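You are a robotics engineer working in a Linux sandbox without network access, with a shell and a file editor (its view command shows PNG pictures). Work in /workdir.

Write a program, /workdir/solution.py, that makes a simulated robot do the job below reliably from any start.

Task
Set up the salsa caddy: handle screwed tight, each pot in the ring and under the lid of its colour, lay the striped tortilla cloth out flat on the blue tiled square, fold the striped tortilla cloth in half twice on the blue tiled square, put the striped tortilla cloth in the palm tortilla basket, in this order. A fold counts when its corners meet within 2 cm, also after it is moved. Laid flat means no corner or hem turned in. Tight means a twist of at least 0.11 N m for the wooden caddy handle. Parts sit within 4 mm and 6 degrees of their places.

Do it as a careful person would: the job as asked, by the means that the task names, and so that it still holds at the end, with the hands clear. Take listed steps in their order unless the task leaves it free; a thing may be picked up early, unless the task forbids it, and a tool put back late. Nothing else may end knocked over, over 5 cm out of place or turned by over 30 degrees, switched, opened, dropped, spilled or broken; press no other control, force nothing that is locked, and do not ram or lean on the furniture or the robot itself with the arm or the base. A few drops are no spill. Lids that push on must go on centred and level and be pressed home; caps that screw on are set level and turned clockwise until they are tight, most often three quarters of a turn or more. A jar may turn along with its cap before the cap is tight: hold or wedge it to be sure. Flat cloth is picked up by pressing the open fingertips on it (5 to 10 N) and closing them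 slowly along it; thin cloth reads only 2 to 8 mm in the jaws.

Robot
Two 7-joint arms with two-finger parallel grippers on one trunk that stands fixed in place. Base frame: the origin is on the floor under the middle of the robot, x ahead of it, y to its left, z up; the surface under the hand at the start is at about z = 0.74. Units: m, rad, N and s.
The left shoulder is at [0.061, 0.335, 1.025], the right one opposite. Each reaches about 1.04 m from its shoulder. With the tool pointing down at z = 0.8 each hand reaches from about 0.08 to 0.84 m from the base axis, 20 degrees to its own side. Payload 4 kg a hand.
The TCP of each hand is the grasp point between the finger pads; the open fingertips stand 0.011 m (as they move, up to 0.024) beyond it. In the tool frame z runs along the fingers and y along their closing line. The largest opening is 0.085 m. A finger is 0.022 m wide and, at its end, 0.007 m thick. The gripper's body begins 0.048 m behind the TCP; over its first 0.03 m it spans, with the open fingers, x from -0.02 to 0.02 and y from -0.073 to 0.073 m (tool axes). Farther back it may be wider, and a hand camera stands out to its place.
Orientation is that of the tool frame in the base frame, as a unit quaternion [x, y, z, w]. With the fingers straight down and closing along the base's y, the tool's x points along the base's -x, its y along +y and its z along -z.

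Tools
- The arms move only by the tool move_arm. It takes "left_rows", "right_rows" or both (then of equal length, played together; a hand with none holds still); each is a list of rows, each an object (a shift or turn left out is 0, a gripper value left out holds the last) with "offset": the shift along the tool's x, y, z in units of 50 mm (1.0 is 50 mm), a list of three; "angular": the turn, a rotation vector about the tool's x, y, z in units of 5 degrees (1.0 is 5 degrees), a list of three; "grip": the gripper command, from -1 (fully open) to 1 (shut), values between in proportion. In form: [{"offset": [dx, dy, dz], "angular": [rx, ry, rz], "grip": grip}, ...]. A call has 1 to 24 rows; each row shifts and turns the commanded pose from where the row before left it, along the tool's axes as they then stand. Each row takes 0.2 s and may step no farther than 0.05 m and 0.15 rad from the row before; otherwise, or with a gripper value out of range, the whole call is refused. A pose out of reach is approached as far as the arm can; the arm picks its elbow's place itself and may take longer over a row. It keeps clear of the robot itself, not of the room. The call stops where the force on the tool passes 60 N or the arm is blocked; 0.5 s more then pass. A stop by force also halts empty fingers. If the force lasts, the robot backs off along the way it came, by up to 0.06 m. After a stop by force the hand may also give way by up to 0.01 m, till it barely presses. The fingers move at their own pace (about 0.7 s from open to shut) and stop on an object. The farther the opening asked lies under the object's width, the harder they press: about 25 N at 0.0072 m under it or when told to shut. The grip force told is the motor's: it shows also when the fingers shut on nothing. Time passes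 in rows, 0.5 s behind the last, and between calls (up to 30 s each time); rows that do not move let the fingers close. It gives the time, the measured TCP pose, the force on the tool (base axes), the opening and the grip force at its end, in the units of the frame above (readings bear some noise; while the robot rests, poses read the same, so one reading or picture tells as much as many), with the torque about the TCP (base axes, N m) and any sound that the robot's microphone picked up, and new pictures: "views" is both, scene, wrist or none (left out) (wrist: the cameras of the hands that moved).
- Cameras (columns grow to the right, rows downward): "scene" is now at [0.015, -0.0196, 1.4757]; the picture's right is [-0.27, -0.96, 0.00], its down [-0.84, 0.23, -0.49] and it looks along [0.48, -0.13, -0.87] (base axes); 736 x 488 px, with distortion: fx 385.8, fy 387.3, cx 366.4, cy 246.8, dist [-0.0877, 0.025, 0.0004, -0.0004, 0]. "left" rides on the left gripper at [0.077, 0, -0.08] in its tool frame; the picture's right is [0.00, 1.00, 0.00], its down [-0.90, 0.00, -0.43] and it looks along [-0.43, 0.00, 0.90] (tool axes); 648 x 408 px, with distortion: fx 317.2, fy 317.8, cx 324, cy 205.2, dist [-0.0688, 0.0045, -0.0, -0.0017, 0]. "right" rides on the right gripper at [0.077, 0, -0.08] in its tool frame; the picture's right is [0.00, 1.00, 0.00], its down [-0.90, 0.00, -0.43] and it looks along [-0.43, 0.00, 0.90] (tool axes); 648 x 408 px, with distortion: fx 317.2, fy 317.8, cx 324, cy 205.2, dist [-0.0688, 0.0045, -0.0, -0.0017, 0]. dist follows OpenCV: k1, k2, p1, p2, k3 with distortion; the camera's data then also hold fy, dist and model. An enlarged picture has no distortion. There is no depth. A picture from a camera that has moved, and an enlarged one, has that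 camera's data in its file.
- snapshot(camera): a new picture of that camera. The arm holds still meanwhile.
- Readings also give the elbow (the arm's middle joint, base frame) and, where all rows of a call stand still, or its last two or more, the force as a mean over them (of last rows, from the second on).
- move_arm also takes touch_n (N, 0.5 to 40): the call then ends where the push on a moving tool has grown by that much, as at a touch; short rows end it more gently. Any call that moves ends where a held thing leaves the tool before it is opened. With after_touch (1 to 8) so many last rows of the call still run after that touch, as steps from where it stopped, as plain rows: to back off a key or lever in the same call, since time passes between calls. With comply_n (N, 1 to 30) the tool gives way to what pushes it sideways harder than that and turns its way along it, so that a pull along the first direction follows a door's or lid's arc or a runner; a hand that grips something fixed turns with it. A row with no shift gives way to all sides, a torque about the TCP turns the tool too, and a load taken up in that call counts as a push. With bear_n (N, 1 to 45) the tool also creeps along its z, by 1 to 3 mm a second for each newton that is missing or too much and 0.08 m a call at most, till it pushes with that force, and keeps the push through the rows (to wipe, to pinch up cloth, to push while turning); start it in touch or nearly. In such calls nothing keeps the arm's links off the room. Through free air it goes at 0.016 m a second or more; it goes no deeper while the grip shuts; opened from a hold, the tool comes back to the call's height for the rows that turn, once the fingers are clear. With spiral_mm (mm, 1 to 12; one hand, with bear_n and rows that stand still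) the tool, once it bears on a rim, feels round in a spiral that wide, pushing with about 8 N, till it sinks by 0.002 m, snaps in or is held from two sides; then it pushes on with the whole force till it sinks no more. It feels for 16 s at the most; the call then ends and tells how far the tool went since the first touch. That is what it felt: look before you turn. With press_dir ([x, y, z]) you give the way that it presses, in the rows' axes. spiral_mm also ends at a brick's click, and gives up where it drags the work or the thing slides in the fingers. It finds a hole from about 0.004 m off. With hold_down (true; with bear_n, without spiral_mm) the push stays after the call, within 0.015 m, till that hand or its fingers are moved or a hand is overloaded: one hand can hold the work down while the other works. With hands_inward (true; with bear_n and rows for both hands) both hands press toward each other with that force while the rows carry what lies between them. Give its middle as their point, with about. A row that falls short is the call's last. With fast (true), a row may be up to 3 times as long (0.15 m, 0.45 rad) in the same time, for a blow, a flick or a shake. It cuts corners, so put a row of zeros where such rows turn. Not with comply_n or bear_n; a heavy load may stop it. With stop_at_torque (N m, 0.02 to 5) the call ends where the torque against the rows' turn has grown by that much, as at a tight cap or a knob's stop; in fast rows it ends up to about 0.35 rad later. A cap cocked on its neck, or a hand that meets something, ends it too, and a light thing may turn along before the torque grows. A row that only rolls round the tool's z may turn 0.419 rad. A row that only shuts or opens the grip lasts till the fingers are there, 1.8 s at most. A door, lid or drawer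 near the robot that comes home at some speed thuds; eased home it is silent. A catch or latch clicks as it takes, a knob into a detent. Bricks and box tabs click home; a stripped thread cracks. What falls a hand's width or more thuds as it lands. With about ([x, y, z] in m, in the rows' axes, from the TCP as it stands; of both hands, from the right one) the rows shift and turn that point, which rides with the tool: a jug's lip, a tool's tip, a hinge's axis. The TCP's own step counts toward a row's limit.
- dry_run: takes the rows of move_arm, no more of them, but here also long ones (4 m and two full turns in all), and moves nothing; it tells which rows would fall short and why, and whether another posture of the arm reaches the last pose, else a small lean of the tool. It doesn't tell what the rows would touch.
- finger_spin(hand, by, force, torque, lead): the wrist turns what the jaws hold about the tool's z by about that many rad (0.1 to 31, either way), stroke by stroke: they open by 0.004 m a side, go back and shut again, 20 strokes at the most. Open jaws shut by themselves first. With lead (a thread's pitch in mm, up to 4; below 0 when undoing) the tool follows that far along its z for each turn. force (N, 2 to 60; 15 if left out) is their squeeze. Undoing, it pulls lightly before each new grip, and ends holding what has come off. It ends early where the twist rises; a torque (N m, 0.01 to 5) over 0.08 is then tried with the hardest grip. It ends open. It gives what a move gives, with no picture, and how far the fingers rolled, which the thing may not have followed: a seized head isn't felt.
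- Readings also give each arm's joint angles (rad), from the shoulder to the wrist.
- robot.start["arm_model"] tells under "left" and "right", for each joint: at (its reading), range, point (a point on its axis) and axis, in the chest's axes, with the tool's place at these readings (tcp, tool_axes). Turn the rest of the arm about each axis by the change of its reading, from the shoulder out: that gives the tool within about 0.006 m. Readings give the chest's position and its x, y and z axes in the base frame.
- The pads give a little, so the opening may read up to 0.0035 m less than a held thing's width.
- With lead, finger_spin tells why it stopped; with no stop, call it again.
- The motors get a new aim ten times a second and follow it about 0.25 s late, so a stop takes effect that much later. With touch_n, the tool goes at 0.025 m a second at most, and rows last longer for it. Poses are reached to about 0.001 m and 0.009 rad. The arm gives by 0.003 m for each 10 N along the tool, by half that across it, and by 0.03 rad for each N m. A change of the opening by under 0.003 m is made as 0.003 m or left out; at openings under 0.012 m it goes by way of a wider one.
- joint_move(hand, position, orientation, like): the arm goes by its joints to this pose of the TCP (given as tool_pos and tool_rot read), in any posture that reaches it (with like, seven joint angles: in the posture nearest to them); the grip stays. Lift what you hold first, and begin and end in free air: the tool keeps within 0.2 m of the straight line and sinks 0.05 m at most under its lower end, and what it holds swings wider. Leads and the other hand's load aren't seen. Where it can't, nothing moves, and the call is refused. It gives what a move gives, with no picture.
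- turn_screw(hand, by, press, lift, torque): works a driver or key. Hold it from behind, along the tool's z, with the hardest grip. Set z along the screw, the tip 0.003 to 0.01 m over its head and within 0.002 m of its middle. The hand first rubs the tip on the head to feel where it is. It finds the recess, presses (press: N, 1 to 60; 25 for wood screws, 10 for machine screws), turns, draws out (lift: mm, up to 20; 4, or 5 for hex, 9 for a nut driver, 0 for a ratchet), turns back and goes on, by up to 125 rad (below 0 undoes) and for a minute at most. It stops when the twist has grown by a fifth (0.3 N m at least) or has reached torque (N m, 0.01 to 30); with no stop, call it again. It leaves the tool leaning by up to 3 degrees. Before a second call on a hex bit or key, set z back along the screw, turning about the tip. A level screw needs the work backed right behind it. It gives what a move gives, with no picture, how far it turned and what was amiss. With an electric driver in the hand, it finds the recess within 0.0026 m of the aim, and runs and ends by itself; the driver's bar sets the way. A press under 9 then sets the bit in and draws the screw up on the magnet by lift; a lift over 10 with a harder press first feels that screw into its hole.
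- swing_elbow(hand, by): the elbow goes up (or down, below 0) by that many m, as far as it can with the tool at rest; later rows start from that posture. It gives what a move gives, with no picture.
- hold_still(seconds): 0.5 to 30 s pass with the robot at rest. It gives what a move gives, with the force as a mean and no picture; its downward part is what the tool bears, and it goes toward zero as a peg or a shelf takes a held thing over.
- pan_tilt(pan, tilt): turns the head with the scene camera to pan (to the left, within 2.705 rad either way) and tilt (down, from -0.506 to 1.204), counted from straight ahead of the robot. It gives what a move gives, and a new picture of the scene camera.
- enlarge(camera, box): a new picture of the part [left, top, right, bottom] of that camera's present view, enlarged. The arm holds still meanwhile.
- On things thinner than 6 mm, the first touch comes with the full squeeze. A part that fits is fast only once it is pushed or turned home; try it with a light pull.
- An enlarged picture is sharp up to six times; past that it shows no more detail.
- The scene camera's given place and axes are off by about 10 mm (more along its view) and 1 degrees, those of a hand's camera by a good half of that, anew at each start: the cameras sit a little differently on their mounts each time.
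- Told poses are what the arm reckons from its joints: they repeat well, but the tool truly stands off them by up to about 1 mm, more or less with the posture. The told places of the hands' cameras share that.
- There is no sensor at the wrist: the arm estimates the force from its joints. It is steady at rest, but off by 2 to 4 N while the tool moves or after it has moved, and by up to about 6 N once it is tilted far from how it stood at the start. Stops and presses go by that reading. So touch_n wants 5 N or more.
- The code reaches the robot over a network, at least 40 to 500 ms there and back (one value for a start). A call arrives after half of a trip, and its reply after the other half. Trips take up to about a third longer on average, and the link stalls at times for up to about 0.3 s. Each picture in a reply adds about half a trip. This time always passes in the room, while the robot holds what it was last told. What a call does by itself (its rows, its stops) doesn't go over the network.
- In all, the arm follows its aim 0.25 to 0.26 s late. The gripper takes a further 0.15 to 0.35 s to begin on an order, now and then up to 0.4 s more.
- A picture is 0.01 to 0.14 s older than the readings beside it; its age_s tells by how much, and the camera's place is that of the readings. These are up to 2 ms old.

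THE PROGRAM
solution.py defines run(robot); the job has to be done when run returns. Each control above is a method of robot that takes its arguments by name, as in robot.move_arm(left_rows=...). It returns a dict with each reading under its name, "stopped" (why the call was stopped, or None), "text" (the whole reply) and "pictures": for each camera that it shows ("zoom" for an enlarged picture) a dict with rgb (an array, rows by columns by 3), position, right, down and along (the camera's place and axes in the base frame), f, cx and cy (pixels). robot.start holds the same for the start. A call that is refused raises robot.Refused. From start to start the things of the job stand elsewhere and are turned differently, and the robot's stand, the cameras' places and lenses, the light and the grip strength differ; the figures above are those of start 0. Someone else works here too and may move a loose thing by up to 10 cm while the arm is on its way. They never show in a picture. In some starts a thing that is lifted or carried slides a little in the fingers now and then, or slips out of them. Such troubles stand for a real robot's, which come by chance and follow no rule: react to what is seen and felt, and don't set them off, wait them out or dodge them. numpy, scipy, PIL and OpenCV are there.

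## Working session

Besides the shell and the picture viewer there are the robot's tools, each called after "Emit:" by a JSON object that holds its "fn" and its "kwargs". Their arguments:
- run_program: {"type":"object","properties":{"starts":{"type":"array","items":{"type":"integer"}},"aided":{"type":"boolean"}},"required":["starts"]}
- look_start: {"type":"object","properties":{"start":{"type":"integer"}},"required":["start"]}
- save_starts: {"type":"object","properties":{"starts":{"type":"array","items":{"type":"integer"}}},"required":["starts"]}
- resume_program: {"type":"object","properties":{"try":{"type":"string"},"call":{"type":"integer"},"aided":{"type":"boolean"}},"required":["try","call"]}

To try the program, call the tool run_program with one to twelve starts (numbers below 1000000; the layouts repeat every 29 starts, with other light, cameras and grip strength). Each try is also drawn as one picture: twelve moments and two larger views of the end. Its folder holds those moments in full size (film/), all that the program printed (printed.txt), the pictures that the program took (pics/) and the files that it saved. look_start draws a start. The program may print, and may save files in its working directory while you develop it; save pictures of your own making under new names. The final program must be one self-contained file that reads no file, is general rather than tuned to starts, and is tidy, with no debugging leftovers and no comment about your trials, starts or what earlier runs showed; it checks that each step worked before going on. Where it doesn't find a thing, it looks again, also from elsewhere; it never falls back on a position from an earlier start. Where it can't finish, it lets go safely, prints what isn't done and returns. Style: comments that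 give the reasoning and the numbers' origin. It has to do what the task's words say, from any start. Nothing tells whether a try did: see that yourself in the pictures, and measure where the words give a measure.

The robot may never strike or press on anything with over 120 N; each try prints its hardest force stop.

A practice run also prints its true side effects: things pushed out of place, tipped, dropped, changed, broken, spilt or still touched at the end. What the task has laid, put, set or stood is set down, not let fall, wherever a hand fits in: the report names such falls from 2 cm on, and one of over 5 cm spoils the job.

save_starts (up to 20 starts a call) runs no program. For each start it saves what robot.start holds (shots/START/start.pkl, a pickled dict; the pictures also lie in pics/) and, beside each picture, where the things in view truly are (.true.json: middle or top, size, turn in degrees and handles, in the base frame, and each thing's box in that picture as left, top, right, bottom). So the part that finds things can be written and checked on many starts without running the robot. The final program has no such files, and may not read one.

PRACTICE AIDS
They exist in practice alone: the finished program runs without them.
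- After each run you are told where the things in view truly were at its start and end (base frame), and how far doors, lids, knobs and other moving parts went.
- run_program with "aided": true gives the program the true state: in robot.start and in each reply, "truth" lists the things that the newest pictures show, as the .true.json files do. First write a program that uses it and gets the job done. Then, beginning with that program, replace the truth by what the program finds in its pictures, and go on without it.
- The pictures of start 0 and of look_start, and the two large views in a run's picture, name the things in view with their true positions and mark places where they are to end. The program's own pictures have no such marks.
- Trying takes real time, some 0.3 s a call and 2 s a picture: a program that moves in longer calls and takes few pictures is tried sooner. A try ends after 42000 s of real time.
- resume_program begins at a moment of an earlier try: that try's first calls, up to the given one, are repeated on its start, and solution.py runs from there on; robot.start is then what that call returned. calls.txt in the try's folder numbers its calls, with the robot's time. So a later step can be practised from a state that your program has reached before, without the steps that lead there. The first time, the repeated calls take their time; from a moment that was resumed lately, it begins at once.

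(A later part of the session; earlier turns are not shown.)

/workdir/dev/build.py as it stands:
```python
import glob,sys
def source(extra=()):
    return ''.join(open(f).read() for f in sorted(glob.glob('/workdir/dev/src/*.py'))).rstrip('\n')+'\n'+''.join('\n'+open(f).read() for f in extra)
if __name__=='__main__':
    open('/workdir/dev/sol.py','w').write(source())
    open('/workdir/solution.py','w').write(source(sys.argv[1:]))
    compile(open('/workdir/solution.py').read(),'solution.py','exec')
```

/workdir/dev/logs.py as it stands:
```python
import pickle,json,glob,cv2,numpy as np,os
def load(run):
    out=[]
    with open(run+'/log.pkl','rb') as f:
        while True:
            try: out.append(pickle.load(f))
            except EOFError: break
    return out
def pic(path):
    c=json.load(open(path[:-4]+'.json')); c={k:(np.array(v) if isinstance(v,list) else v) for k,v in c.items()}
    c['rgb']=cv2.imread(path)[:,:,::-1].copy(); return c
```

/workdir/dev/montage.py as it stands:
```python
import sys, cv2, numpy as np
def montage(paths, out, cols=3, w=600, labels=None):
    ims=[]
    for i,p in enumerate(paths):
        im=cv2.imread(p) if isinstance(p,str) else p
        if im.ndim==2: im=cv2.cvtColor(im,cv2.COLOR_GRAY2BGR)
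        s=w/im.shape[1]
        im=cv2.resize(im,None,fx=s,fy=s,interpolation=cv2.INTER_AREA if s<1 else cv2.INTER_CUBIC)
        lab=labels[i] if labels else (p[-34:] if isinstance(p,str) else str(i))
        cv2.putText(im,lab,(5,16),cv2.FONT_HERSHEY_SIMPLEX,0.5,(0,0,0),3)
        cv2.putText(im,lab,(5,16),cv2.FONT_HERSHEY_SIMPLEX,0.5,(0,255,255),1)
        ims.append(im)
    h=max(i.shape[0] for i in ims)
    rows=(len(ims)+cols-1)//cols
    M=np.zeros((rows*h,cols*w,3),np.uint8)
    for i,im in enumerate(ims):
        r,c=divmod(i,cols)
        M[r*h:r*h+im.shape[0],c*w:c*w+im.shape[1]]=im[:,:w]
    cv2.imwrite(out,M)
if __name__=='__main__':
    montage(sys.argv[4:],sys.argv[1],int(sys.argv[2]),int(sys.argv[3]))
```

```bash
cd /workdir/dev; cat src/90_main.py dbg.py full.py y5.py y4.py c0.py zz.py resumed.py; cat ../runs/044_start85/out.txt | tail -40; ls ../runs/044_start85 ../runs/044_start85/film
```

```text
# ---------------------------------------------------------------- the job

def find_workplace(rig):
    """Find the tiled square with the head, then use its stars to calibrate all three cameras."""
    for hand in HANDS:
        rig.home(hand)
    for aim in ((0.5, 0.0), (0.5, 0.25), (0.5, -0.25), (0.8, 0.0)):
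        square = find_square(rig.turn_head(np.array(aim)))
        if square:
            break
    else:
        raise Trouble("the blue tiled square was not seen")
    rig.turn_head(square.world((0, 0.05)))
    views = [rig.zoom(square.centre, 0.25)]
    for hand in HANDS:
        views += [rig.look_from(hand, square.world((x, y * SIDE[hand])), height, np.pi + turn * SIDE[hand])
                  for x, y, height, turn in ((0, 0.03, 0.4, 1.57), (0, 0.15, 0.36, 0), (0.04, 0, 0.3, 0),
                                             (0, -0.15, 0.36, 0), (0, 0, 0.4, -1.57))]
        rig.home(hand)
    square, rig.mounts = calibrate(views, square)
    return square


def persist(step, *arguments, tries=4):
    """Run a step, which looks anew each time, until it works."""
    for left in range(tries - 1, -1, -1):
        try:
            return step(*arguments)
        except Trouble as trouble:
            print(f"{step.__name__}: {trouble}")
            if not left:
                raise


def run(robot):
    rig = Rig(robot)
    undone = ["handle", *(f"{colour} {kind}" for kind in ("pot", "lid") for colour in COLOURS), "cloth"]
    try:
        square = persist(find_workplace, rig)
        caddy = Caddy(rig, square)
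        persist(caddy.mount_handle)
        undone.remove("handle")
        for kind, colour in itertools.product(("pot", "lid"), COLOURS):
            persist(caddy.place, kind, colour)
            undone.remove(f"{colour} {kind}")
        rig.home(caddy.hand)
        persist(ClothJob(rig, square, caddy.layout.stud).do)
        undone.remove("cloth")
    except Trouble:
        print("Not done:", ", ".join(undone))
    for hand in HANDS:
        rig.go(hand, opening=OPEN)
        rig.home(hand)
# ---- debug wrapper (development only)
import time as _time, pickle as _pickle, builtins as _b, traceback as _tb
np.set_printoptions(precision=4,suppress=True,linewidth=200)
TRUTH={}
def log(*a):
    with open('out.txt','a') as f: _b.print(*a,file=f)
_call=Rig.call
_n=[0]; _t0=_time.time()
def _note(r,name,args):
    for x in r.get('truth') or []: TRUTH[x['name']]=x
    with open('log.pkl','ab') as f:
        _pickle.dump((_n[0],name,{k:v for k,v in r.items() if k!='pictures'}),f)
def _dcall(self,control,**k):
    t=_time.time()
    try: r=_call(self,control,**k)
    except Trouble as e:
        log('   REFUSED',control,e); raise
    _n[0]+=1
    _note(r,control,k)
    if 'left_tool_pos' in r and control not in('snapshot','enlarge'):
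        hs=[h for h in HANDS if h+'_rows' in k or k.get('hand')==h]
        extra=[l for l in r['text'].split('\n') if not l.startswith(('left_','right_','chest','head','clock','truth','stopped','left joints allow','right joints allow'))]
        opts={a:b for a,b in k.items() if not a.endswith('_rows') and a not in('position','orientation','like')}
        log(f"  #{_n[0]} {control} t={r['clock']} real={_time.time()-_t0:.0f}",opts or '',*[f"{h[0]}[{len(k.get(h+'_rows',()))}] p={r[h+'_tool_pos']} F={r[h+'_ft_force']} Mz={r[h+'_moment'][2]} o={r[h+'_opening']} g={r[h+'_finger_force']} q7={r[h+'_joint angles'][6]} e={r[h+'_elbow']}" for h in hs],r['stopped'] or '',extra or '')
    else: log(f"  #{_n[0]} {control}",k.get('camera',''))
    return r
Rig.call=_dcall
_init=Rig.__init__
def _dinit(self,robot):
    _init(self,robot); _note(robot.start,'start',{})
Rig.__init__=_dinit
def keep(name,obj): _pickle.dump(obj,open(name+'.pkl','wb'))
NAME={'red pot':'red salsa pot','green pot':'green salsa pot','white pot':'white cream pot','red lid':'red pot lid','green lid':'green pot lid','white lid':'white pot lid','brown handle':'wooden caddy handle'}
HALF={'pot':.021,'lid':.015,'handle':.062}
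def perr(p):
    t=TRUTH.get(NAME.get(str(p)))
    s=f"{p} s{p.support:.2f} t{np.degrees(p.tilt):.0f}"
    return s+(f"/{t['tilt']} e{((p.at(HALF[p.kind])-t['centre'])*1e3).round(1)}" if t else f" {p.foot}")
def note(tag,*a):
    log('NOTE',tag,*[perr(x) if isinstance(x,Part) and tag!='seat' else (round(float(x),4) if isinstance(x,(float,np.floating)) else x) for x in a])
def print(*a): log('PRINT',*a)
_lay=Layout.__init__
def _dlay(self,*a):
    _lay(self,*a); t=TRUTH.get('stone caddy base')
    log('NOTE layout stud',((self.stud-t['centre'])[:2]*1e3).round(1) if t else self.stud,' | '.join(perr(t) if t.kind!='ring' else '%.2f'%t.support for t in self.tops.values()),'H %.2f'%self.handle.support,'loose',*['%s%s%.2f'%(p.colour[0],p.kind[0],p.support) for p in self.loose.values()])
Layout.__init__=_dlay
ROUNDS=13; _k=[0]; PEEK=False
def own(): return np.array(TRUTH['striped tortilla cloth']['own_corners'])
def keep_look(view):
    _k[0]+=1; keep('look%02d'%_k[0],('' if view.camera=='scene' else '*',view.picture,TRUTH.get('striped tortilla cloth')))
def note_sheet(job,s):
    t=TRUTH.get('striped tortilla cloth')
    log('NOTE look',_k[0],'open %.2f sides %s blunt %s'%(s.open,(s.sides*1e3).round(),(s.blunt*1e3).round()) if s else None,*((t['lies_open'],(np.c_[job.square.local(own()),own()[:,2]-TABLE]*1000).round().astype(int).tolist()) if t else ()))
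def peek(rig):
    if PEEK: [rig.snap(h) for h in HANDS]
_run=run; _fw=find_workplace
def find_workplace(rig):
    sq=_fw(rig); keep('cal',(sq.centre,sq.yaw,rig.mounts,TRUTH)); return sq
_cj=ClothJob.__init__
def _dcj(self,*a):
    log('NOTE act CADDY@%d'%self_clock(a[0]))
    for n in ['stone caddy base',*NAME.values()]:
        if n in TRUTH: log('CEND',n,TRUTH[n]['centre'],TRUTH[n]['tilt'],TRUTH[n]['foot_top_z'])
    _cj(self,*a)
def self_clock(rig): return rig.state['clock']
ClothJob.__init__=_dcj
class Enough(Exception): pass
_lk=ClothJob.look; LIMIT=22
def _dlk(self):
    if _k[0]>=LIMIT: raise Enough()
    return _lk(self)
ClothJob.look=_dlk; ROUNDS=30
def run(robot):
    try: _run(robot); log('NOTE DONE')
    except Exception: log(_tb.format_exc())
    if TRUTH: o=own(); log('NOTE act END %.0f'%(1e3*np.linalg.norm(o[:,None]-o,axis=2).max()))
def run(robot):
    rig,sq=resumed(robot)
    try:
        caddy=Caddy(rig,sq)
        for colour in COLOURS: persist(caddy.place,'lid',colour,tries=2)
    except Exception: log(_tb.format_exc())
    for n in ['stone caddy base',*NAME.values()]: log('END',n,TRUTH[n]['centre'],TRUTH[n]['tilt'],TRUTH[n]['foot_top_z'])
def run(robot):
    rig=Rig(robot); h='right'
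    z=lambda:rig.call('enlarge',camera=h,box=[204,140,444,360])
    rot=rig.rot(h); seat=np.append(rig.pos(h)[:2],.8332); out=rot[:,0]
    H=seat+.0285*out+(0.8-seat[2])*UP
    def pose(t,dz,du=0):
        R=turned(t*np.cross(UP,out)); return H+R@(seat-H)+dz*UP+du*out,R@rot
    exec(CODE)
    z(); rig.go(h,opening=.036)
    rig.go(h,rig.shifted(h,.04*UP),.2,opening=.08); z()
CODE='''
for up,stop in ((25,8),(25,4),(50,8),(50,5),(50,3)):
    rig.go(h,pose(0,up/1e3),.1); rig.call('hold_still',seconds=1)
    rig.go(h,pose(0,stop/1e3),.25); log('hold',up,stop); z(); rig.call('hold_still',seconds=3)
rig.go(h,pose(0,.05),.1)
rig.move(Leg({h:pose(0,.003)},.25),Leg({h:pose(0,-.002)},.015))
'''
from common import *
ims=[];L=[]
for r in sys.argv[1:]:
    run=glob.glob(f'/workdir/runs/{r}_*')[0]
    print(*[l[:125] for l in open(run+'/out.txt').read().split('\n') if 'move_arm' in l or 'hold' in l or 'Err' in l],sep='\n')
    for p in sorted(glob.glob(run+'/pics/*zoom.png'))[:16]: ims.append(cv2.imread(p)); L.append(r+' '+p[-12:-4])
montage(ims,'../view/a.png',7,220,L)
def resumed(robot):
    rig=Rig(robot); square=Frame([0.5652081903479728, 0.1295942449486914],-0.0011058499355020054); rig.mounts={k:np.array(v) for k,v in {'scene': [-0.003926109077607244, 0.011471461944982692, -0.005437448109715873, 0.00518731596661644, -0.008395220110441338, -0.0004259869026717276, 0.00012587032320693, -3.5632057244699314e-06, 2.7362664992709807e-05], 'left': [0.0034529060845321456, 0.0017594206363135841, 0.0031906231025349754, -0.014806335644370675, -0.003954004915035935, 0.0012968443453197159, -0.00018806127285863998, -2.6233242742478746e-06, 6.977006758663132e-05], 'right': [-0.0011204300248260687, 0.0017933542007304581, -0.007841383246092307, -0.001948229109030288, -0.004484960731725895, -0.0075544499538999195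, 6.205316994808791e-05, 6.186537329408749e-06, -0.0005003071372149549]}.items()}
    keep('cal',(square.centre,square.yaw,rig.mounts,TRUTH)); rig.turn_head(square.world((0,0.05)))
    return rig,square
  #72 snapshot right
NOTE closer white lid s0.93 t10/13 e[ 0.8 -0.3  1. ] white lid s1.00 t10/13 e[ 0.3 -0.3  1.6]
  #73 move_arm t=654.7 real=239  r[15] p=[0.4249, -0.046, 0.829] F=[-0.6, 0.6, -0.6] Mz=-0.17 o=0.0851 g=0.1 q7=0.579 e=[0.27, -0.159, 1.3469]  
  #74 snapshot right
NOTE stands white lid s0.93 t10/13 e[ 0.3 -0.3  1.6] 1.0 0.0007
  #75 move_arm t=657.9 real=242  r[4] p=[0.4247, -0.0499, 0.8053] F=[0.4, 0.6, -1.3] Mz=-0.17 o=0.036 g=0.1 q7=0.562 e=[0.2769, -0.1529, 1.3381]  
  #76 move_arm t=659.9 real=243 {'touch_n': 8} r[5] p=[0.4256, -0.0532, 0.785] F=[0.0, 1.2, 1.7] Mz=-0.13 o=0.036 g=0.0 q7=0.569 e=[0.287, -0.1472, 1.3279]  
  #77 move_arm t=662.0 real=245  r[4] p=[0.4255, -0.053, 0.7845] F=[0.2, 0.4, 1.1] Mz=-0.15 o=0.018 g=19.9 q7=0.567 e=[0.2878, -0.1471, 1.3279]  
  #78 move_arm t=665.1 real=249  r[11] p=[0.4226, -0.0591, 0.8052] F=[-0.3, -0.7, -2.2] Mz=-0.22 o=0.018 g=19.1 q7=0.67 e=[0.2809, -0.1999, 1.3579]  
  #79 move_arm t=671.0 real=256  r[24] p=[0.669, 0.0041, 0.8533] F=[0.2, 0.1, 0.0] Mz=-0.21 o=0.018 g=19.7 q7=0.714 e=[0.4019, -0.1571, 1.198]  
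  #80 move_arm t=674.1 real=259  r[10] p=[0.7079, -0.059, 0.8532] F=[-0.2, 2.1, 0.1] Mz=-0.24 o=0.018 g=19.4 q7=0.745 e=[0.424, -0.19, 1.183]  
  #81 snapshot right
NOTE base 25 25
  #82 move_arm t=676.1 real=263  r[1] p=[0.7065, -0.0581, 0.851] F=[1.2, 0.0, 0.4] Mz=-0.26 o=0.018 g=19.9 q7=0.738 e=[0.423, -0.1881, 1.1843]  
  #83 move_arm t=677.6 real=264  r[2] p=[0.7067, -0.0581, 0.8823] F=[0.4, 0.0, -0.9] Mz=-0.26 o=0.018 g=19.7 q7=0.742 e=[0.42, -0.188, 1.19]  
  #84 move_arm t=679.2 real=314  r[3] p=[0.7077, -0.0583, 0.8315] F=[0.0, 0.0, 2.4] Mz=-0.31 o=0.018 g=19.4 q7=0.742 e=[0.425, -0.1901, 1.1791]  
NOTE seat white lid (0, 0) -0.0018
  #85 move_arm t=680.8 real=402  r[1] p=[0.7074, -0.0584, 0.83] F=[1.0, 0.6, 0.6] Mz=-0.36 o=0.0356 g=0.0 q7=0.74 e=[0.4247, -0.1901, 1.1799]  
  #86 move_arm t=683.1 real=404  r[6] p=[0.7074, -0.0585, 0.9406] F=[0.6, -0.7, -0.3] Mz=-0.18 o=0.0356 g=0.0 q7=0.744 e=[0.408, -0.195, 1.22]  
  #87 move_arm t=686.0 real=407  r[9] p=[0.4307, 0.0304, 0.9752] F=[0.5, 1.3, 0.4] Mz=-0.21 o=0.0851 g=0.1 q7=-0.822 e=[0.143, -0.1649, 1.4029]  
  #88 snapshot right
  #89 move_arm t=689.6 real=411  r[5] p=[0.4105, -0.1691, 0.973] F=[0.5, 1.1, 0.8] Mz=-0.32 o=0.0851 g=0.0 q7=-0.543 e=[0.0989, -0.29, 1.442]  
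  #90 snapshot right
  #91 move_arm t=692.3 real=414  r[5] p=[0.4314, -0.3711, 0.9749] F=[-0.2, 1.7, 1.7] Mz=-0.44 o=0.0851 g=0.0 q7=0.274 e=[0.0951, -0.3199, 1.4439]  
  #92 snapshot right
  #93 move_arm t=695.8 real=417  r[5] p=[0.629, -0.3118, 0.9739] F=[0.4, 2.1, 0.7] Mz=-0.38 o=0.0851 g=0.2 q7=0.272 e=[0.2638, -0.2489, 1.3841]  
  #94 snapshot right
  #95 move_arm t=699.2 real=421  r[4] p=[0.5411, -0.1697, 0.9725] F=[1.0, 0.8, 2.1] Mz=-0.21 o=0.0851 g=0.1 q7=-0.108 e=[0.1829, -0.201, 1.4061]  
  #96 snapshot right
  #97 move_arm t=702.5 real=424  r[4] p=[0.6292, -0.0307, 0.9746] F=[0.3, -0.7, 0.5] Mz=-0.11 o=0.0851 g=0.1 q7=-0.305 e=[0.2579, -0.122, 1.3328]  
  #98 snapshot right
NOTE layout stud [-0.1  0.1] red lid s0.88 t1/0 e[-0.2 -0.3  0.3] | green lid s0.58 t3/0 e[-1.5 -1.1 -0.4] | white lid s0.69 t5/0 e[-0.6 -0.  -0.2] H 0.57 loose
END stone caddy base [0.681, -0.117, 0.756] 0 [0.74, 0.772]
END red salsa pot [0.617, -0.123, 0.779] 0 [0.758, 0.8]
END green salsa pot [0.718, -0.169, 0.779] 0 [0.758, 0.8]
END white cream pot [0.707, -0.058, 0.779] 0 [0.758, 0.8]
END red pot lid [0.618, -0.123, 0.809] 0 [0.794, 0.824]
END green pot lid [0.718, -0.169, 0.809] 0 [0.794, 0.824]
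END white pot lid [0.708, -0.057, 0.809] 0 [0.794, 0.824]
END wooden caddy handle [0.681, -0.117, 0.82] 0 [0.758, 0.882]
../runs/044_start85:
cal.pkl
calls.txt
film
film.png
log.pkl
out.txt
pics
printed.txt
solution.py

../runs/044_start85/film:
00_488s.png
01_490s.png
02_490s.png
03_517s.png
04_544s.png
05_574s.png
06_574s.png
07_606s.png
08_638s.png
09_674s.png
10_674s.png
11_703s.png
```

```bash
cd /workdir/dev; cat src/60_cloth.py
```

```text
# ---------------------------------------------------------------- the cloth's steps

# Ways of laying hanging cloth down, as (x from where its middle is to lie, height of the fingertips).
# They begin at a shallow slope, so that the lower hem is dragged into trailing, and go on at
# 45 degrees, at which the cloth neither slides nor piles up.
LAY_WHOLE = [(-0.18, 0.258), (-0.09, 0.218), (0.058, 0.055), (0.088, 0.025), (0.076, 0.004)]
LAY_HALF = [(-0.17, 0.175), (-0.16, 0.14), (-0.03, 0.1), (0.05, 0.017), (0.06, 0.008)]
# Into the basket the packet is drawn over the near rim, which keeps all four layers trailing.
LAY_IN_BASKET = [(-0.115, 0.2), (-0.115, 0.145), (-0.025, 0.095), (0.057, 0.022), (0.066, 0.013)]
SHAPES = [(CLOTH, CLOTH), (CLOTH, CLOTH / 2), (CLOTH / 2, CLOTH / 2)]       # after 0, 1 and 2 folds


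class ClothJob:
    """Spreads the cloth on the square, folds it twice and puts it in the basket."""

    def __init__(self, rig, square, caddy_centre):
        self.rig, self.square = rig, square
        self.caddy = [Block(Frame(caddy_centre), 2 * radius, radius, height)        # base with pots, knobs, handle
                      for radius, height in ((BASE_RADIUS, 0.065), (0.073, 0.085), (0.015, 0.143))]
        # The cloth has 0.027 m to spare on each side of the square; use them to keep off the caddy.
        crowding = square.local(caddy_centre)[1] + BASE_RADIUS + 0.04 + CLOTH / 2
        self.spot = Frame(square.world((0, np.clip(crowding, 0, 0.016))), square.yaw)
        self.basket = None

    @property
    def blocks(self):
        """What the hands must keep off: also all that stands 0.055 m or more behind the square."""
        return self.caddy + [self.basket, Block(Frame(self.square.world((0.53, 0)), self.square.yaw), 0.6, 0, 0.27)]

    # ---- looking

    def stand_back(self, back=0.0):
        rig = self.rig
        if min(rig.pos(hand)[2] for hand in HANDS) < TABLE + 0.19:
            rig.move(Leg({hand: within_reach(hand, *rig.raised(hand, 0.2)) for hand in HANDS}))
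        rig.move(Leg({hand: reaching(hand, above((0.46 - back, 0.6 * self.square.centre[1] + (0.38 + back) * SIDE[hand]), 0.31), np.pi)
                      for hand in HANDS}))
        for hand in HANDS:
            rig.unwind(hand)

    def views_of(self, xy):
        """Views of a place left of the square: the head's, then the left hand's from two sides."""
        yield self.rig.zoom(xy, 0.3)
        for shift in (0.0, 0.08):
            yield self.rig.look_from("left", xy + (shift, -shift), 0.45)

    def look_at_basket(self):
        near = self.square.world((-0.06, 0.32))
        for view in self.views_of(near):
            self.basket = find_basket(view, near)
            if self.basket:
                return
        raise Trouble("the basket was not seen")

    def look(self):
        """The cloth on and about the square, or None if it is not there."""
        self.stand_back()
        view = self.rig.zoom(self.square.world((0.02, 0.02)), 0.29)
        keep_look(view)
        try:
            return Sheet(view, Chart(self.square, (-0.21, 0.25), (-0.25, 0.3), 0.0015), self.caddy)
        except Trouble:
            return None

    def lies_with(self, sheet, folds):
        """Whether the cloth lies on the square in the shape that so many true folds give it. Layers
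        that miss each other by the 2 cm allowed make a side 1 cm longer."""
        return (sheet is not None and np.abs(sheet.sides - 2 * SHAPES[folds]).max() < 0.01
                and sheet.blunt.max() < 0.01 + 0.002 * folds and sheet.open > 0.96 / 2 ** folds
                and np.abs(self.square.local(sheet.edge)).max() < SQUARE / 2)

    def lies_in_basket(self):
        self.stand_back()
        view = self.rig.look_from("left", self.basket.frame.centre, 0.33)
        keep_look(view)
        try:
            sheet = Sheet(view, Chart(self.basket.frame, (-0.14, 0.14), (-0.14, 0.14), 0.0015), (), 0.01, fabric_on_weave)
        except Trouble:
            return False
        note_sheet(self, sheet)
        return np.abs(sheet.sides - CLOTH / 2).max() < 0.02 and self.basket.outside(sheet.edge).max() < 0.005

    # ---- spreading

    def trail(self, xy, yaw, opening=PINCH):
        """Hang the cloth up by one place and drag it down across the square, which draws a corner out behind."""
        rig, hand = self.rig, "left"
        rig.move(Leg({hand: tips_at(hand, xy, 0.17, yaw)}, opening=opening), Leg({hand: tips_at(hand, xy, 0.014, yaw)}, 0.12))
        if not pinch(rig, {hand: tips_at(hand, xy, 0, yaw)}):
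            raise Trouble("the pinch got no cloth")
        rig.go(hand, tips_at(hand, xy + 0.1 * (self.spot.centre - xy), 0.32, yaw), 0.18)
        self.drag_down(hand)

    def drag_down(self, hand):
        start, end = self.spot.world([(-0.15, -0.07), (0.12, 0.1)])
        yaw = np.pi - 0.6 * SIDE[hand]
        self.rig.move(Leg({hand: tips_at(hand, self.spot.world((0.03, 0.08)), 0.41, yaw)}, 0.18),
                      Leg({hand: tips_at(hand, start, 0.39, yaw)}, 0.12))
        check_hold(self.rig, [hand])
        self.rig.move(*(Leg({hand: tips_at(hand, start + share * (end - start), 0.39 - 0.38 * share, yaw)}, 0.15)
                        for share in (0.25, 0.5, 0.75, 1)))
        self.rig.move(Leg({hand: None}, opening=PINCH, rows=4), Leg({hand: tips_at(hand, end, 0.2, yaw)}, 0.15))

    def trail_by_any(self, grips, opening=PINCH):
        """Trail the cloth by the first of these (place, yaw) at which the left hand has room."""
        for xy, yaw in grips:
            for turn in sorted((yaw, yaw + np.pi), key=lambda angle: abs(wrist_turn("left", xy, angle))):
                if room("left", tips_at("left", xy, 0, turn), self.blocks) > 0.012 and abs(wrist_turn("left", xy, turn)) < 2.7:
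                    return self.trail(xy, turn, opening)
        raise Trouble("there is no room for a hand at the cloth")

    def fetch(self):
        """Bring the cloth to the square from wherever it lies."""
        chart = Chart(self.square, (-0.22, 0.45), (-0.3, 0.6), 0.002)
        for view in self.views_of(self.square.world((0.12, 0.33))):
            stripes = find_stripes(view, chart, 0.03)
            if stripes is not None:
                break
        else:
            raise Trouble("the cloth was not seen")
        # Seen from straight above, the heap's unknown height no longer shifts it.
        closer = find_stripes(self.rig.look_from("left", stripes.mean(axis=0), 0.33), chart, 0.03)
        stripes = stripes if closer is None else closer
        middle = stripes.mean(axis=0) + 0.015 * unit(self.square.centre - stripes.mean(axis=0))
        self.trail_by_any(((xy, np.pi) for xy in [middle] + sorted(stripes[::10], key=lambda xy: dist(xy, middle))), 0.05)

    def plan_spread(self, places, inward):
        """The pair that takes the cloth by two places, and the direction (+1: away from the robot)
        in which it is then laid: the held hem goes first, so that its tuck opens outward."""
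        plans = []
        for left, right in (places, places[::-1]):
            start = station(left, right)
            way = -np.sign(toward(start[2]) @ inward)
            if abs(start[2]) < 1.9:
                route = stations(self.spot, start[3], [(-0.19 * way, 0.3), (0.12 * way, 0.004)])
                plans.append((Pair(self.rig, self.blocks, [start] + route), way))
        return max(plans, key=lambda plan: plan[0].margin + 0.002 * plan[1])

    def spread(self, pair, way):
        """Hang the cloth up by two places, draw it taut between them and lay it down on the square."""
        rig, span = self.rig, pair.place[3]
        pair.come_down()
        if not pair.pinch(pair.place):
            pair.slide(pair.place, opening=(0.004, PINCH), rows=6)
            pair.leave()
            raise Trouble("a pinch got no cloth")
        hang = np.hypot(CLOTH, CLOTH - span)        # down to the farthest corner
        pair.lift(0.16, stations(self.spot, span, [(-0.04 * way, hang + 0.02)])[0])
        if span < CLOTH - 0.045:
            taut = pair.glide([altered(pair.place, CLOTH - 0.033)], 0.025, touch_n=5)
            span = dist(*(rig.pos(hand) + fingertips(0) * rig.rot(hand)[:, 2] for hand in HANDS)) - 0.01 * taut
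            note("stretched", taut, span, [rig.opening(hand) for hand in HANDS])
            check_hold(rig, HANDS)
            pair.glide([altered(pair.place, span)])
        pair.glide(stations(self.spot, span, [(way * x, z) for x, z in [(-0.19, hang - 0.008)] + LAY_WHOLE]))
        check_hold(rig, HANDS)
        # The last step back has brushed the hem outward. Opening on the table, and moving on and
        # apart meanwhile, draws the pinched ridge out flat.
        pair.slide(stations(self.spot, span + 0.008, [(0.12 * way, 0.004)])[0], 8, opening=(0.004, PINCH), rows=8)
        pair.leave()

    def plan_stretch(self, sheet, side):
        """The pair that presses on the outermost 8 mm at both ends of a hem, and the station at
        which it has that hem taut, and drawn out toward its place on the square."""
        first, second = sheet.corners[side], sheet.corners[(side + 1) % 4]
        hem = Frame(first, heading(second - first))
        local = hem.local(sheet.edge)
        reach = local[np.abs(local[:, 1]) < 0.016, 0]
        low, high = reach.min(), reach.max()
        places = hem.world([(low - 0.003, 0.012), (high + 0.003, 0.012)])
        shares = 0.003 + np.maximum([low, dist(first, second) - high], 0)       # the blunter end goes farther
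        apart = np.clip(CLOTH + 0.006 - (high - low), 0.012, 0.045) * shares / shares.sum() * [-1, 1]
        short = CLOTH / 2 - 0.012 - (places - self.spot.centre) @ toward(self.spot.yaw + (side + 1) * np.pi / 2)
        goals = places + np.outer(apart, hem.axes[0]) - np.outer(np.maximum(short, 0.002), hem.axes[1])
        routes = [[station(*places[::order]), station(*goals[::order])] for order in (1, -1)]
        return max(((Pair(self.rig, self.blocks, route), route[1]) for route in routes if abs(route[0][2]) < 1.9),
                   key=lambda plan: plan[0].margin)

    def stretch(self, sheet, done):
        """Stretch the shortest hem that is not yet `done`. That pulls out pleats, and the kinks that
        pinches leave near corners, which no hanging undoes. Returns whether there was one to stretch."""
        lack = CLOTH - np.linalg.norm(sheet.ends - np.roll(sheet.ends, -1, axis=0), axis=1)
        beyond = [np.max((self.spot.centre - sheet.ends) @ toward(self.spot.yaw + (side + 1) * np.pi / 2)) - CLOTH / 2
                  for side in range(4)]
        need = np.maximum(lack, np.subtract(beyond, 0.006))
        for side in np.argsort(-need):
            if need[side] > 0.009 and side not in done:        # a taut hem measures 0.005 short
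                done.add(side)
                pair, end = self.plan_stretch(sheet, side)
                note("act", "S%d:%d%s" % (side, need[side] * 1000, "" if pair.margin > 0.002 else "x"))
                if pair.margin > 0.002:
                    pair.come_down(0.005)
                    pair.slide(end, 9)
                    pair.leave()
                    return True
        return False

    def open_further(self, sheet, chance):
        """Spread the cloth by its best handhold, or trail it if it has none. `chance` blurs the
        marks, so that a choice which leads nowhere is not made for ever."""
        luck = np.random.default_rng(len(sheet.edge))
        holds = [(mark + chance * luck.normal(), places, inward) for mark, places, inward in sheet.handholds() if mark > 0.3]
        least = 0.42 + 2 * chance * luck.random()
        for mark, places, inward in sorted(holds, key=lambda hold: -hold[0])[:5]:
            if mark > least and dist(*places) > 0.075:
                pair, way = self.plan_spread(places, inward)
                note("hold", mark, self.square.local(places).tolist(), way, pair.margin)
                if pair.margin > 0.004:
                    return self.spread(pair, way)
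        tips = sorted(sheet.tips, key=lambda tip: -tip.true - 4 * dist(tip.point, sheet.centre) + 2 * chance * luck.normal())
        note("trail")
        return self.trail_by_any([(tip.point + 0.03 * tip.inward, heading(tip.inward) + np.pi / 2) for tip in tips]
                                 + [(sheet.centre, np.pi)])

    def flatten(self):
        best, idle, stretched = 0, 0, set()
        for _ in range(ROUNDS):
            sheet = self.look()
            self.look_at_basket()
            note_sheet(self, sheet)
            try:
                if sheet is None or np.abs(self.square.local(sheet.centre)).max() > SQUARE / 2:
                    self.fetch()
                elif sheet.open > 0.85 and sheet.blunt.max() < 0.025 and self.stretch(sheet, stretched):
                    continue
                elif self.lies_with(sheet, 0):
                    return sheet
                else:
                    best, idle = (sheet.open, 0) if sheet.open > best + 0.03 or idle > 4 else (best, idle + 1)
                    stretched.clear()
                    self.open_further(sheet, 0.03 + (0.1 * idle if sheet.open < 0.75 else 0.03 * idle))
            except Trouble as trouble:
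                print(f"flatten: {trouble}")
                self.recover()
        raise Trouble("the cloth did not come to lie flat")

    def recover(self):
        """After a slip or a stop: lay down what a hand still holds, and free both hands."""
        rig = self.rig
        holding = [hand for hand in HANDS if HELD < rig.opening(hand) < 0.011 and rig.pos(hand)[2] > TABLE + 0.07][:1]
        free = [hand for hand in HANDS if hand not in holding]
        rig.move(Leg(dict.fromkeys(free), opening=PINCH, rows=4))
        rig.move(Leg({hand: within_reach(hand, *rig.raised(hand, 0.3 if holding else 0.2)) for hand in HANDS}))
        apart = np.append(rig.pos("left")[:2] - rig.pos("right")[:2], 0)
        shift = unit(apart) * max(0.0, 0.28 - np.linalg.norm(apart)) / len(free)
        rig.move(Leg({hand: within_reach(hand, *rig.shifted(hand, SIDE[hand] * shift)) for hand in free}))
        for hand in free:
            rig.home(hand)
        for hand in holding:
            self.drag_down(hand)

    # ---- folding

    def carry_doubled(self, start, frame, path, shift=(0, 0)):
        """Pinch the cloth at a station, let it hang from there, and lay it down about the frame's middle."""
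        route = stations(frame, start[3], path)
        pair = Pair(self.rig, self.blocks, [start, route[0], altered(route[-1], height=0.05)])
        pair.come_down()
        caught = pair.pinch(start + [*shift, 0, 0, 0], 8)
        peek(self.rig)
        if caught:
            pair.lift(route[0][4], route[0])
            peek(self.rig)
            pair.glide(route[1:], 0.1)
            check_hold(self.rig, HANDS)
            self.rig.move(Leg(dict.fromkeys(HANDS), opening=0.022, rows=4))
        else:
            pair.slide(pair.place, opening=(0.004, PINCH), rows=6)
        pair.leave()

    def fold_first(self, sheet):
        """A pinch holds the cloth doubled, so a hem that is carried over comes down turned in.
        Instead the cloth is pinched on the line of the fold: its halves then hang side by side,
        and are laid down together."""
        far, near = sheet.corners[[0, 3]].mean(axis=0), sheet.corners[[1, 2]].mean(axis=0)
        inset = 0.02 * unit(near - far)
        self.carry_doubled(station(far + inset, near - inset), Frame(self.spot.centre, self.spot.yaw - np.pi / 2), LAY_HALF)

    def fold_second(self, sheet):
        """The left side is the open one, where both layers must be well in the pinch."""
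        left, right = sheet.corners[[0, 1]].mean(axis=0), sheet.corners[[2, 3]].mean(axis=0)
        across = unit(right - left)
        self.carry_doubled(station(left + 0.026 * across, right - 0.016 * across), self.spot, LAY_HALF)

    def put_away(self, sheet):
        """Take the packet by its last fold. The inner fingers stay in place while the outer ones
        push the fold up against them, so that the layers don't slide on each other."""
        self.look_at_basket()
        left, _, _, right = sheet.corners
        across = unit(left - right)
        start = station(left - 0.022 * across, right + 0.018 * across)
        start[:2] -= 0.003 * toward(start[2])
        self.carry_doubled(start, self.basket.frame, LAY_IN_BASKET, -0.017 * toward(start[2]))

    def do(self):
        """The three steps. A missed pinch leaves the cloth as it was, and is tried again."""
        try:
            sheet = self.flatten()
            for folds, step in enumerate((self.fold_first, self.fold_second, self.put_away)):
                if not self.lies_with(sheet, folds):
                    raise Trouble(f"the corners do not meet after fold {folds}")
                for _ in range(3):
                    step(sheet)
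                    sheet = self.look()
                    note_sheet(self, sheet)
                    if not self.lies_with(sheet, folds):
                        break
            if not self.lies_in_basket():
                raise Trouble("the cloth is not seen folded in the basket")
        except Trouble:
            self.recover()
            raise
```

```bash
cd /workdir/dev; grep -B4 -A3 "NOTE seat" ../runs/044_start85/out.txt | cut -c1-140; for r in 032 040 041 042 043; do echo == $r; cat ../runs/${r}_*/out.txt | grep -v enlarge | cut -c1-130 | tail -12; done; cat common.py
```

```text
NOTE base 22 25
  #23 move_arm t=544.1 real=63  r[1] p=[0.6181, -0.1237, 0.8521] F=[1.7, -1.3, -0.9] Mz=-0.02 o=0.018 g=18.8 q7=2.677 e=[0.361, -0.2341, 1.3
  #24 move_arm t=545.5 real=65  r[2] p=[0.6178, -0.1236, 0.8835] F=[1.6, -1.0, -2.1] Mz=-0.13 o=0.018 g=18.6 q7=2.676 e=[0.3521, -0.2379, 1.
  #25 move_arm t=547.0 real=88  r[3] p=[0.6191, -0.1236, 0.8333] F=[0.0, -0.3, 1.9] Mz=-0.05 o=0.018 g=18.6 q7=2.684 e=[0.366, -0.2299, 1.29
NOTE seat red lid (0, 0) -0.0008
  #26 move_arm t=548.8 real=112  r[1] p=[0.6181, -0.1239, 0.83] F=[-0.3, -1.0, -0.3] Mz=-0.2 o=0.0364 g=0.1 q7=2.684 e=[0.366, -0.2299, 1.29
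  #27 move_arm t=551.8 real=114  r[6] p=[0.6184, -0.123, 0.9402] F=[0.3, 0.9, 0.1] Mz=-0.23 o=0.0367 g=0.1 q7=2.676 e=[0.338, -0.2421, 1.328
  #28 move_arm t=557.6 real=120  r[24] p=[0.4288, 0.0281, 0.9727] F=[2.7, 0.3, 0.6] Mz=-0.2 o=0.0851 g=0.1 q7=-0.585 e=[0.099, -0.119, 1.387
--
NOTE base 23 25
  #50 move_arm t=611.1 real=180  r[1] p=[0.7173, -0.17, 0.8517] F=[-1.4, -1.6, -0.2] Mz=-0.18 o=0.0176 g=19.6 q7=-1.162 e=[0.419, -0.243, 1.
  #51 move_arm t=612.7 real=182  r[2] p=[0.7182, -0.1695, 0.8831] F=[1.9, 0.1, 1.7] Mz=-0.28 o=0.0176 g=19.5 q7=-1.173 e=[0.416, -0.244, 1.2
  #52 move_arm t=614.3 real=192  r[3] p=[0.7183, -0.1704, 0.8321] F=[-0.8, 0.0, 3.7] Mz=-0.32 o=0.0176 g=19.4 q7=-1.173 e=[0.423, -0.24, 1.2
NOTE seat green lid (0, 0) -0.0019
  #53 move_arm t=616.0 real=199  r[1] p=[0.7183, -0.1705, 0.8311] F=[0.1, -0.7, 1.9] Mz=-0.35 o=0.0364 g=0.0 q7=-1.173 e=[0.423, -0.24, 1.21
  #54 move_arm t=619.0 real=202  r[6] p=[0.7178, -0.1709, 0.9396] F=[0.4, -0.6, -0.4] Mz=-0.26 o=0.0364 g=0.1 q7=-1.175 e=[0.413, -0.2461, 1
  #55 move_arm t=621.9 real=204  r[9] p=[0.4305, 0.0291, 0.9722] F=[1.2, -0.1, 0.2] Mz=-0.31 o=0.0851 g=0.1 q7=-1.058 e=[0.1872, -0.2032, 1.
--
NOTE base 25 25
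  #82 move_arm t=676.1 real=263  r[1] p=[0.7065, -0.0581, 0.851] F=[1.2, 0.0, 0.4] Mz=-0.26 o=0.018 g=19.9 q7=0.738 e=[0.423, -0.1881, 1.184
  #83 move_arm t=677.6 real=264  r[2] p=[0.7067, -0.0581, 0.8823] F=[0.4, 0.0, -0.9] Mz=-0.26 o=0.018 g=19.7 q7=0.742 e=[0.42, -0.188, 1.19]
  #84 move_arm t=679.2 real=314  r[3] p=[0.7077, -0.0583, 0.8315] F=[0.0, 0.0, 2.4] Mz=-0.31 o=0.018 g=19.4 q7=0.742 e=[0.425, -0.1901, 1.17
NOTE seat white lid (0, 0) -0.0018
  #85 move_arm t=680.8 real=402  r[1] p=[0.7074, -0.0584, 0.83] F=[1.0, 0.6, 0.6] Mz=-0.36 o=0.0356 g=0.0 q7=0.74 e=[0.4247, -0.1901, 1.1799
  #86 move_arm t=683.1 real=404  r[6] p=[0.7074, -0.0585, 0.9406] F=[0.6, -0.7, -0.3] Mz=-0.18 o=0.0356 g=0.0 q7=0.744 e=[0.408, -0.195, 1.2
  #87 move_arm t=686.0 real=407  r[9] p=[0.4307, 0.0304, 0.9752] F=[0.5, 1.3, 0.4] Mz=-0.21 o=0.0851 g=0.1 q7=-0.822 e=[0.143, -0.1649, 1.40
== 032
  #2 move_arm t=530.3 real=18  r[1] p=[0.6175, -0.1234, 0.8326] F=[0.0, -0.4, 3.8] Mz=-0.21 o=0.018 g=19.3 q7=2.52 e=[0.38, -0.269
  #4 move_arm t=532.6 real=50  r[1] p=[0.6162, -0.1236, 0.8305] F=[1.7, -0.1, 0.7] Mz=-0.15 o=0.0364 g=0.0 q7=2.519 e=[0.3799, -0.
  #6 move_arm t=535.4 real=54  r[5] p=[0.6162, -0.1242, 0.8705] F=[0.0, 0.1, -2.5] Mz=-0.26 o=0.0799 g=0.1 q7=2.529 e=[0.3689, -0.
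  #8 hold_still t=545.1 real=66 {'seconds': 8}  
== 040
  #1 move_arm t=529.5 real=13  r[1] p=[0.6172, -0.1235, 0.8325] F=[0.0, 2.8, 3.1] Mz=-0.23 o=0.0176 g=19.8 q7=2.522 e=[0.3811, -0.
  #3 move_arm t=532.3 real=39  r[1] p=[0.617, -0.1236, 0.8325] F=[0.2, 2.8, -0.2] Mz=-0.22 o=0.0364 g=0.0 q7=2.52 e=[0.3811, -0.26
  #4 move_arm t=534.2 real=41  r[2] p=[0.6172, -0.1236, 0.8703] F=[-1.8, 0.0, 0.1] Mz=-0.27 o=0.0799 g=0.1 q7=2.531 e=[0.369, -0.2
== 041
  #1 move_arm t=529.9 real=3  r[2] p=[0.617, -0.1238, 0.8738] F=[2.8, 0.4, -0.1] Mz=-0.27 o=0.018 g=19.5 q7=2.534 e=[0.3681, -0.27
  #2 move_arm t=531.1 real=14  r[1] p=[0.6173, -0.1226, 0.8317] F=[-0.8, 0.9, 3.2] Mz=-0.28 o=0.0176 g=20.0 q7=2.515 e=[0.38, -0.2
  #4 move_arm t=533.9 real=41  r[1] p=[0.6172, -0.1228, 0.8316] F=[-0.6, -0.6, -0.4] Mz=-0.25 o=0.0364 g=0.0 q7=2.513 e=[0.38, -0.
  #5 move_arm t=535.8 real=42  r[2] p=[0.6169, -0.1235, 0.869] F=[0.1, -0.1, -1.9] Mz=-0.32 o=0.0799 g=0.0 q7=2.524 e=[0.3681, -0.
== 042
  #28 hold_still t=574.0 real=471 {'seconds': 2}  
  #29 move_arm t=575.1 real=481  r[1] p=[0.6173, -0.1226, 0.8315] F=[-1.6, -0.3, 3.2] Mz=-0.21 o=0.0176 g=19.2 q7=2.519 e=[0.3801,
hold 30 4
  #31 move_arm t=577.5 real=517  r[3] p=[0.6164, -0.1244, 0.843] F=[0.4, 1.4, -1.1] Mz=-0.24 o=0.0176 g=18.7 q7=2.52 e=[0.3771, -0
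  #32 move_arm t=578.9 real=518  r[2] p=[0.6168, -0.124, 0.8661] F=[-0.1, 0.7, -2.8] Mz=-0.14 o=0.0176 g=18.1 q7=2.545 e=[0.367, -
  #33 hold_still t=581.9 real=522 {'seconds': 2}  
  #34 move_arm t=583.2 real=532  r[1] p=[0.6171, -0.1233, 0.832] F=[0.5, 0.8, 2.0] Mz=-0.26 o=0.0176 g=19.4 q7=2.527 e=[0.3791, -0
hold 32 2
  #36 move_arm t=585.5 real=580  r[3] p=[0.616, -0.1233, 0.8447] F=[-0.5, -1.2, -0.1] Mz=-0.47 o=0.0176 g=18.6 q7=2.534 e=[0.374, 
  #37 move_arm t=586.7 real=590  r[1] p=[0.6175, -0.1242, 0.8606] F=[1.7, 0.2, -1.2] Mz=-0.16 o=0.0176 g=19.0 q7=2.534 e=[0.3699, 
  #38 hold_still t=589.6 real=595 {'seconds': 2}  
  #39 move_arm t=591.1 real=616  r[1] p=[0.6156, -0.1242, 0.8319] F=[0.6, 0.5, 1.4] Mz=-0.19 o=0.0176 g=19.1 q7=2.525 e=[0.3799, -
== 043
  #18 move_arm t=563.1 real=63  r[1] p=[0.6176, -0.1231, 0.8394] F=[1.0, 0.4, -0.2] Mz=-0.16 o=0.018 g=18.3 q7=2.52 e=[0.378, -0.2
hold 50 5
  #20 hold_still t=567.9 real=70 {'seconds': 3}  
  #21 move_arm t=570.2 real=75  r[3] p=[0.616, -0.1236, 0.8832] F=[1.4, -0.3, -0.2] Mz=-0.2 o=0.018 g=18.8 q7=2.543 e=[0.3621, -0.
  #22 hold_still t=572.2 real=77 {'seconds': 1}  
  #23 move_arm t=573.5 real=88  r[1] p=[0.6167, -0.124, 0.8352] F=[0.4, -0.4, -1.0] Mz=-0.22 o=0.018 g=18.8 q7=2.529 e=[0.379, -0.
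hold 50 3
  #25 hold_still t=578.3 real=107 {'seconds': 3}  
  #26 move_arm t=579.9 real=128  r[3] p=[0.6169, -0.1237, 0.8836] F=[2.1, -1.1, 1.1] Mz=-0.25 o=0.018 g=18.7 q7=2.538 e=[0.3641, -
  #27 move_arm t=581.5 real=164  r[3] p=[0.6172, -0.123, 0.8326] F=[0.6, -1.4, 4.0] Mz=-0.03 o=0.018 g=19.3 q7=2.52 e=[0.38, -0.27
  #29 move_arm t=583.9 real=181  r[1] p=[0.6165, -0.1233, 0.8305] F=[-0.1, -1.1, 0.4] Mz=-0.08 o=0.0364 g=0.0 q7=2.519 e=[0.38, -0
  #30 move_arm t=585.8 real=182  r[2] p=[0.6166, -0.1232, 0.8707] F=[0.2, -0.6, -0.1] Mz=-0.35 o=0.0799 g=0.1 q7=2.527 e=[0.3684, 
import sys,time; sys.path.insert(0,'/workdir/dev')
import build; exec(build.source())
from logs import *
from montage import montage
np.set_printoptions(precision=3,suppress=True,linewidth=200)
def camname(p):
    c=p.split('_')[-1][:-4]; return 'scene' if c=='zoom' else c
def survey(run):
    c,y,m,T=pickle.load(open(run+'/cal.pkl','rb'))
    P=sorted(glob.glob(run+'/pics/*.png'))[3:]
    return Frame(c,y),[View(pic(p),camname(p),m[camname(p)]) for p in P],T
def bgr(a): return np.ascontiguousarray(np.clip(a*180,0,255).astype(np.uint8)[::-1,::-1,::-1])
SURVEYS=sorted(glob.glob('/workdir/runs/006_*'))
def crop(v,p,r,curves=(),size=240,layer=None):
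    c=v.project(np.array([p]))[0]; w=r*v.focal[0]/np.linalg.norm(p-v.pos); s=size/2/w
    M=np.array([[s,0,size/2-s*c[0]],[0,s,size/2-s*c[1]]])
    src=v.picture['rgb'][:,:,::-1] if layer is None else np.dstack([np.clip(layer*300,0,255).astype(np.uint8)]*3)
    im=cv2.warpAffine(np.ascontiguousarray(src),M,(size,size),flags=cv2.INTER_CUBIC)
    for P,col in curves:
        for q in v.project(P)@M[:,:2].T+M[:,2]: cv2.circle(im,tuple(int(round(a)) for a in q),1,col,-1)
    return im
def views_of(run,mounts=None):
    if mounts is None: mounts=pickle.load(open(run+'/cal.pkl','rb'))[2]
    P=sorted(glob.glob(run+'/pics/*.png'),key=lambda p:int(p.split('/')[-1].split('_')[0]))[3:]
    V=[]
    for p in P:
        v=View(pic(p),camname(p),mounts[camname(p)]); v.name=p.split('/')[-1][:-4]; V.append(v)
    return V
NOTES=[]
def note(*a): NOTES.append(a)
def truth0(s):
    T={}
    for f in glob.glob(f'/workdir/shots/{s}/pics/*.true.json'):
        j=json.load(open(f)); j=j if isinstance(j,list) else j.get('things',j)
        for t in j: T[t['name']]=t
    return T
```

```bash
cd /workdir/dev; cat src/30_parts.py | head -90
```

```text
# ---------------------------------------------------------------- seeing the caddy's parts

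COLOURS = ("red", "green", "white")
RIM = 0.029                 # pots, lids and rings all have a rim of this radius, to 1 mm
BASE_RADIUS = 0.098
PLATE = 0.018               # thickness of the stone base
# The circles (radius, height over the foot) that outline each part, measured in pictures. Of pots
# and rings only the top edge counts: their glazed walls mirror the table and have no clear outline.
PROFILE = {"pot": [(0.0286, 0.042)],
           "lid": [(0.0293, 0.008), (0.0293, 0.006), (0.007, 0.03)],
           "ring": [(0.0297, 0.012)],
           "handle": [(0.014, 0.0), (0.014, 0.112), (0.011, 0.12), (0.005, 0.124)]}
SEAT = {"ring": PLATE, "pot": PLATE, "lid": PLATE + 0.036}      # each foot's height; a lid's plug is 6 mm deep
RING_CIRCLE = 0.0643        # from the stud to the middle of each ring
BOARD = 0.008               # thickness of the prep board
UPRIGHT = (0.01, 0.01, 30, 1, 1)        # trust in a guess whose height and tilt are known


def tint(rgb, colour):
    """How strongly each pixel has a part's colour: 0.25 to 0.8 on the part, 0 on the table."""
    red, green, blue = np.moveaxis(rgb, -1, 0)
    if colour == "red":
        strength = red - np.maximum(green, blue) - np.abs(green - blue)
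    elif colour == "green":
        strength = 2 * (green - np.maximum(0.85 * red, 1.2 * blue))
    elif colour == "white":
        strength = rgb.min(axis=-1) - 0.7 * np.ptp(rgb, axis=-1) - 0.15
    elif colour == "grey":
        strength = 0.6 - 1.5 * np.ptp(rgb, axis=-1) / (rgb.max(axis=-1) + 0.05)
    else:       # brown: redder than the table, however dark, but yellower or darker than the red glaze
        redder = np.clip((0.75 * red - green) / (red + 0.1) * 6, 0, 0.7)
        strength = redder * np.clip((0.25 - tint(rgb, "red")) * 8, 0, 1) * (blue < green + 0.25 * (red - green))
    return np.maximum(strength, 0)


class Part:
    """A turned part: the middle of its foot and its axis. `support` is the share of its outline
    that the pictures bore out."""

    def __init__(self, kind, colour, foot, axis=UP, support=0.0):
        self.kind, self.colour, self.support = kind, colour, support
        self.foot, self.axis = np.array(foot, float), np.array(axis, float)

    def __str__(self):
        return f"{self.colour} {self.kind}"

    @property
    def tilt(self):
        return np.linalg.norm(swing(UP, self.axis))

    def at(self, height):
        return self.foot + height * self.axis

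    def points(self):
        circle = OUTWARD @ turned(swing(UP, self.axis))[:, :2].T
        return np.concatenate([self.at(height) + radius * circle for radius, height in PROFILE[self.kind]])

    def layer(self, view):
        """A picture in which this part is bright against what lies round it."""
        layer = tint(view.rgb, self.colour)
        if self.kind == "pot" and self.colour != "white":
            # Red salsa may reach the brim of either pot, and highlights on the brim have no colour.
            layer = np.maximum(layer, tint(view.rgb, "red")) + view.rgb[..., COLOURS.index(self.colour)] / 2
        return layer


OUTWARD = toward(np.arange(60) * 2 * np.pi / 60).T


def edges_near(view, layer, points, reach):
    """For each outward direction in the picture: which of the points lies farthest that way,
    the pixel within `reach` of it where the layer falls most steeply, and that pixel's weight
    (NaN where it can't be seen)."""
    pixels = view.project(points)
    farthest = np.argmax(pixels @ OUTWARD.T, axis=0)
    steps = np.arange(-reach - 1.5, reach + 1.6, 0.25)
    probes = pixels[farthest, None] + steps[:, None] * OUTWARD[:, None]
    fall = -ndimage.gaussian_filter1d(view.at_pixels(probes, layer), 3.5, axis=1, order=1, mode="nearest")
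    best = (np.arange(len(OUTWARD)), np.argmax(fall * np.exp(-0.5 * (steps / reach) ** 4), axis=1))
    weight = np.where(view.shows(probes).all(axis=1), np.clip(fall[best] / 0.015, 0, 1), np.nan)
    return farthest, probes[best], weight


def fit_part(views, guess, reaches=(0.007, 0.004, 0.003, 0.002), trust=(0.01, 0.01, 0.01, 0.002, 0.002)):
    """Fit a part's place and tilt to its outline in the views, searching ever closer. `trust`
    weighs the guess's x, y, z and two tilts against one point of the outline."""
    views = [view for view in views if view.shows(view.project(guess.points())).mean() > 0.4]
    if not views:
        return Part(guess.kind, guess.colour, guess.foot, guess.axis)
    layers = [guess.layer(view) for view in views]
```

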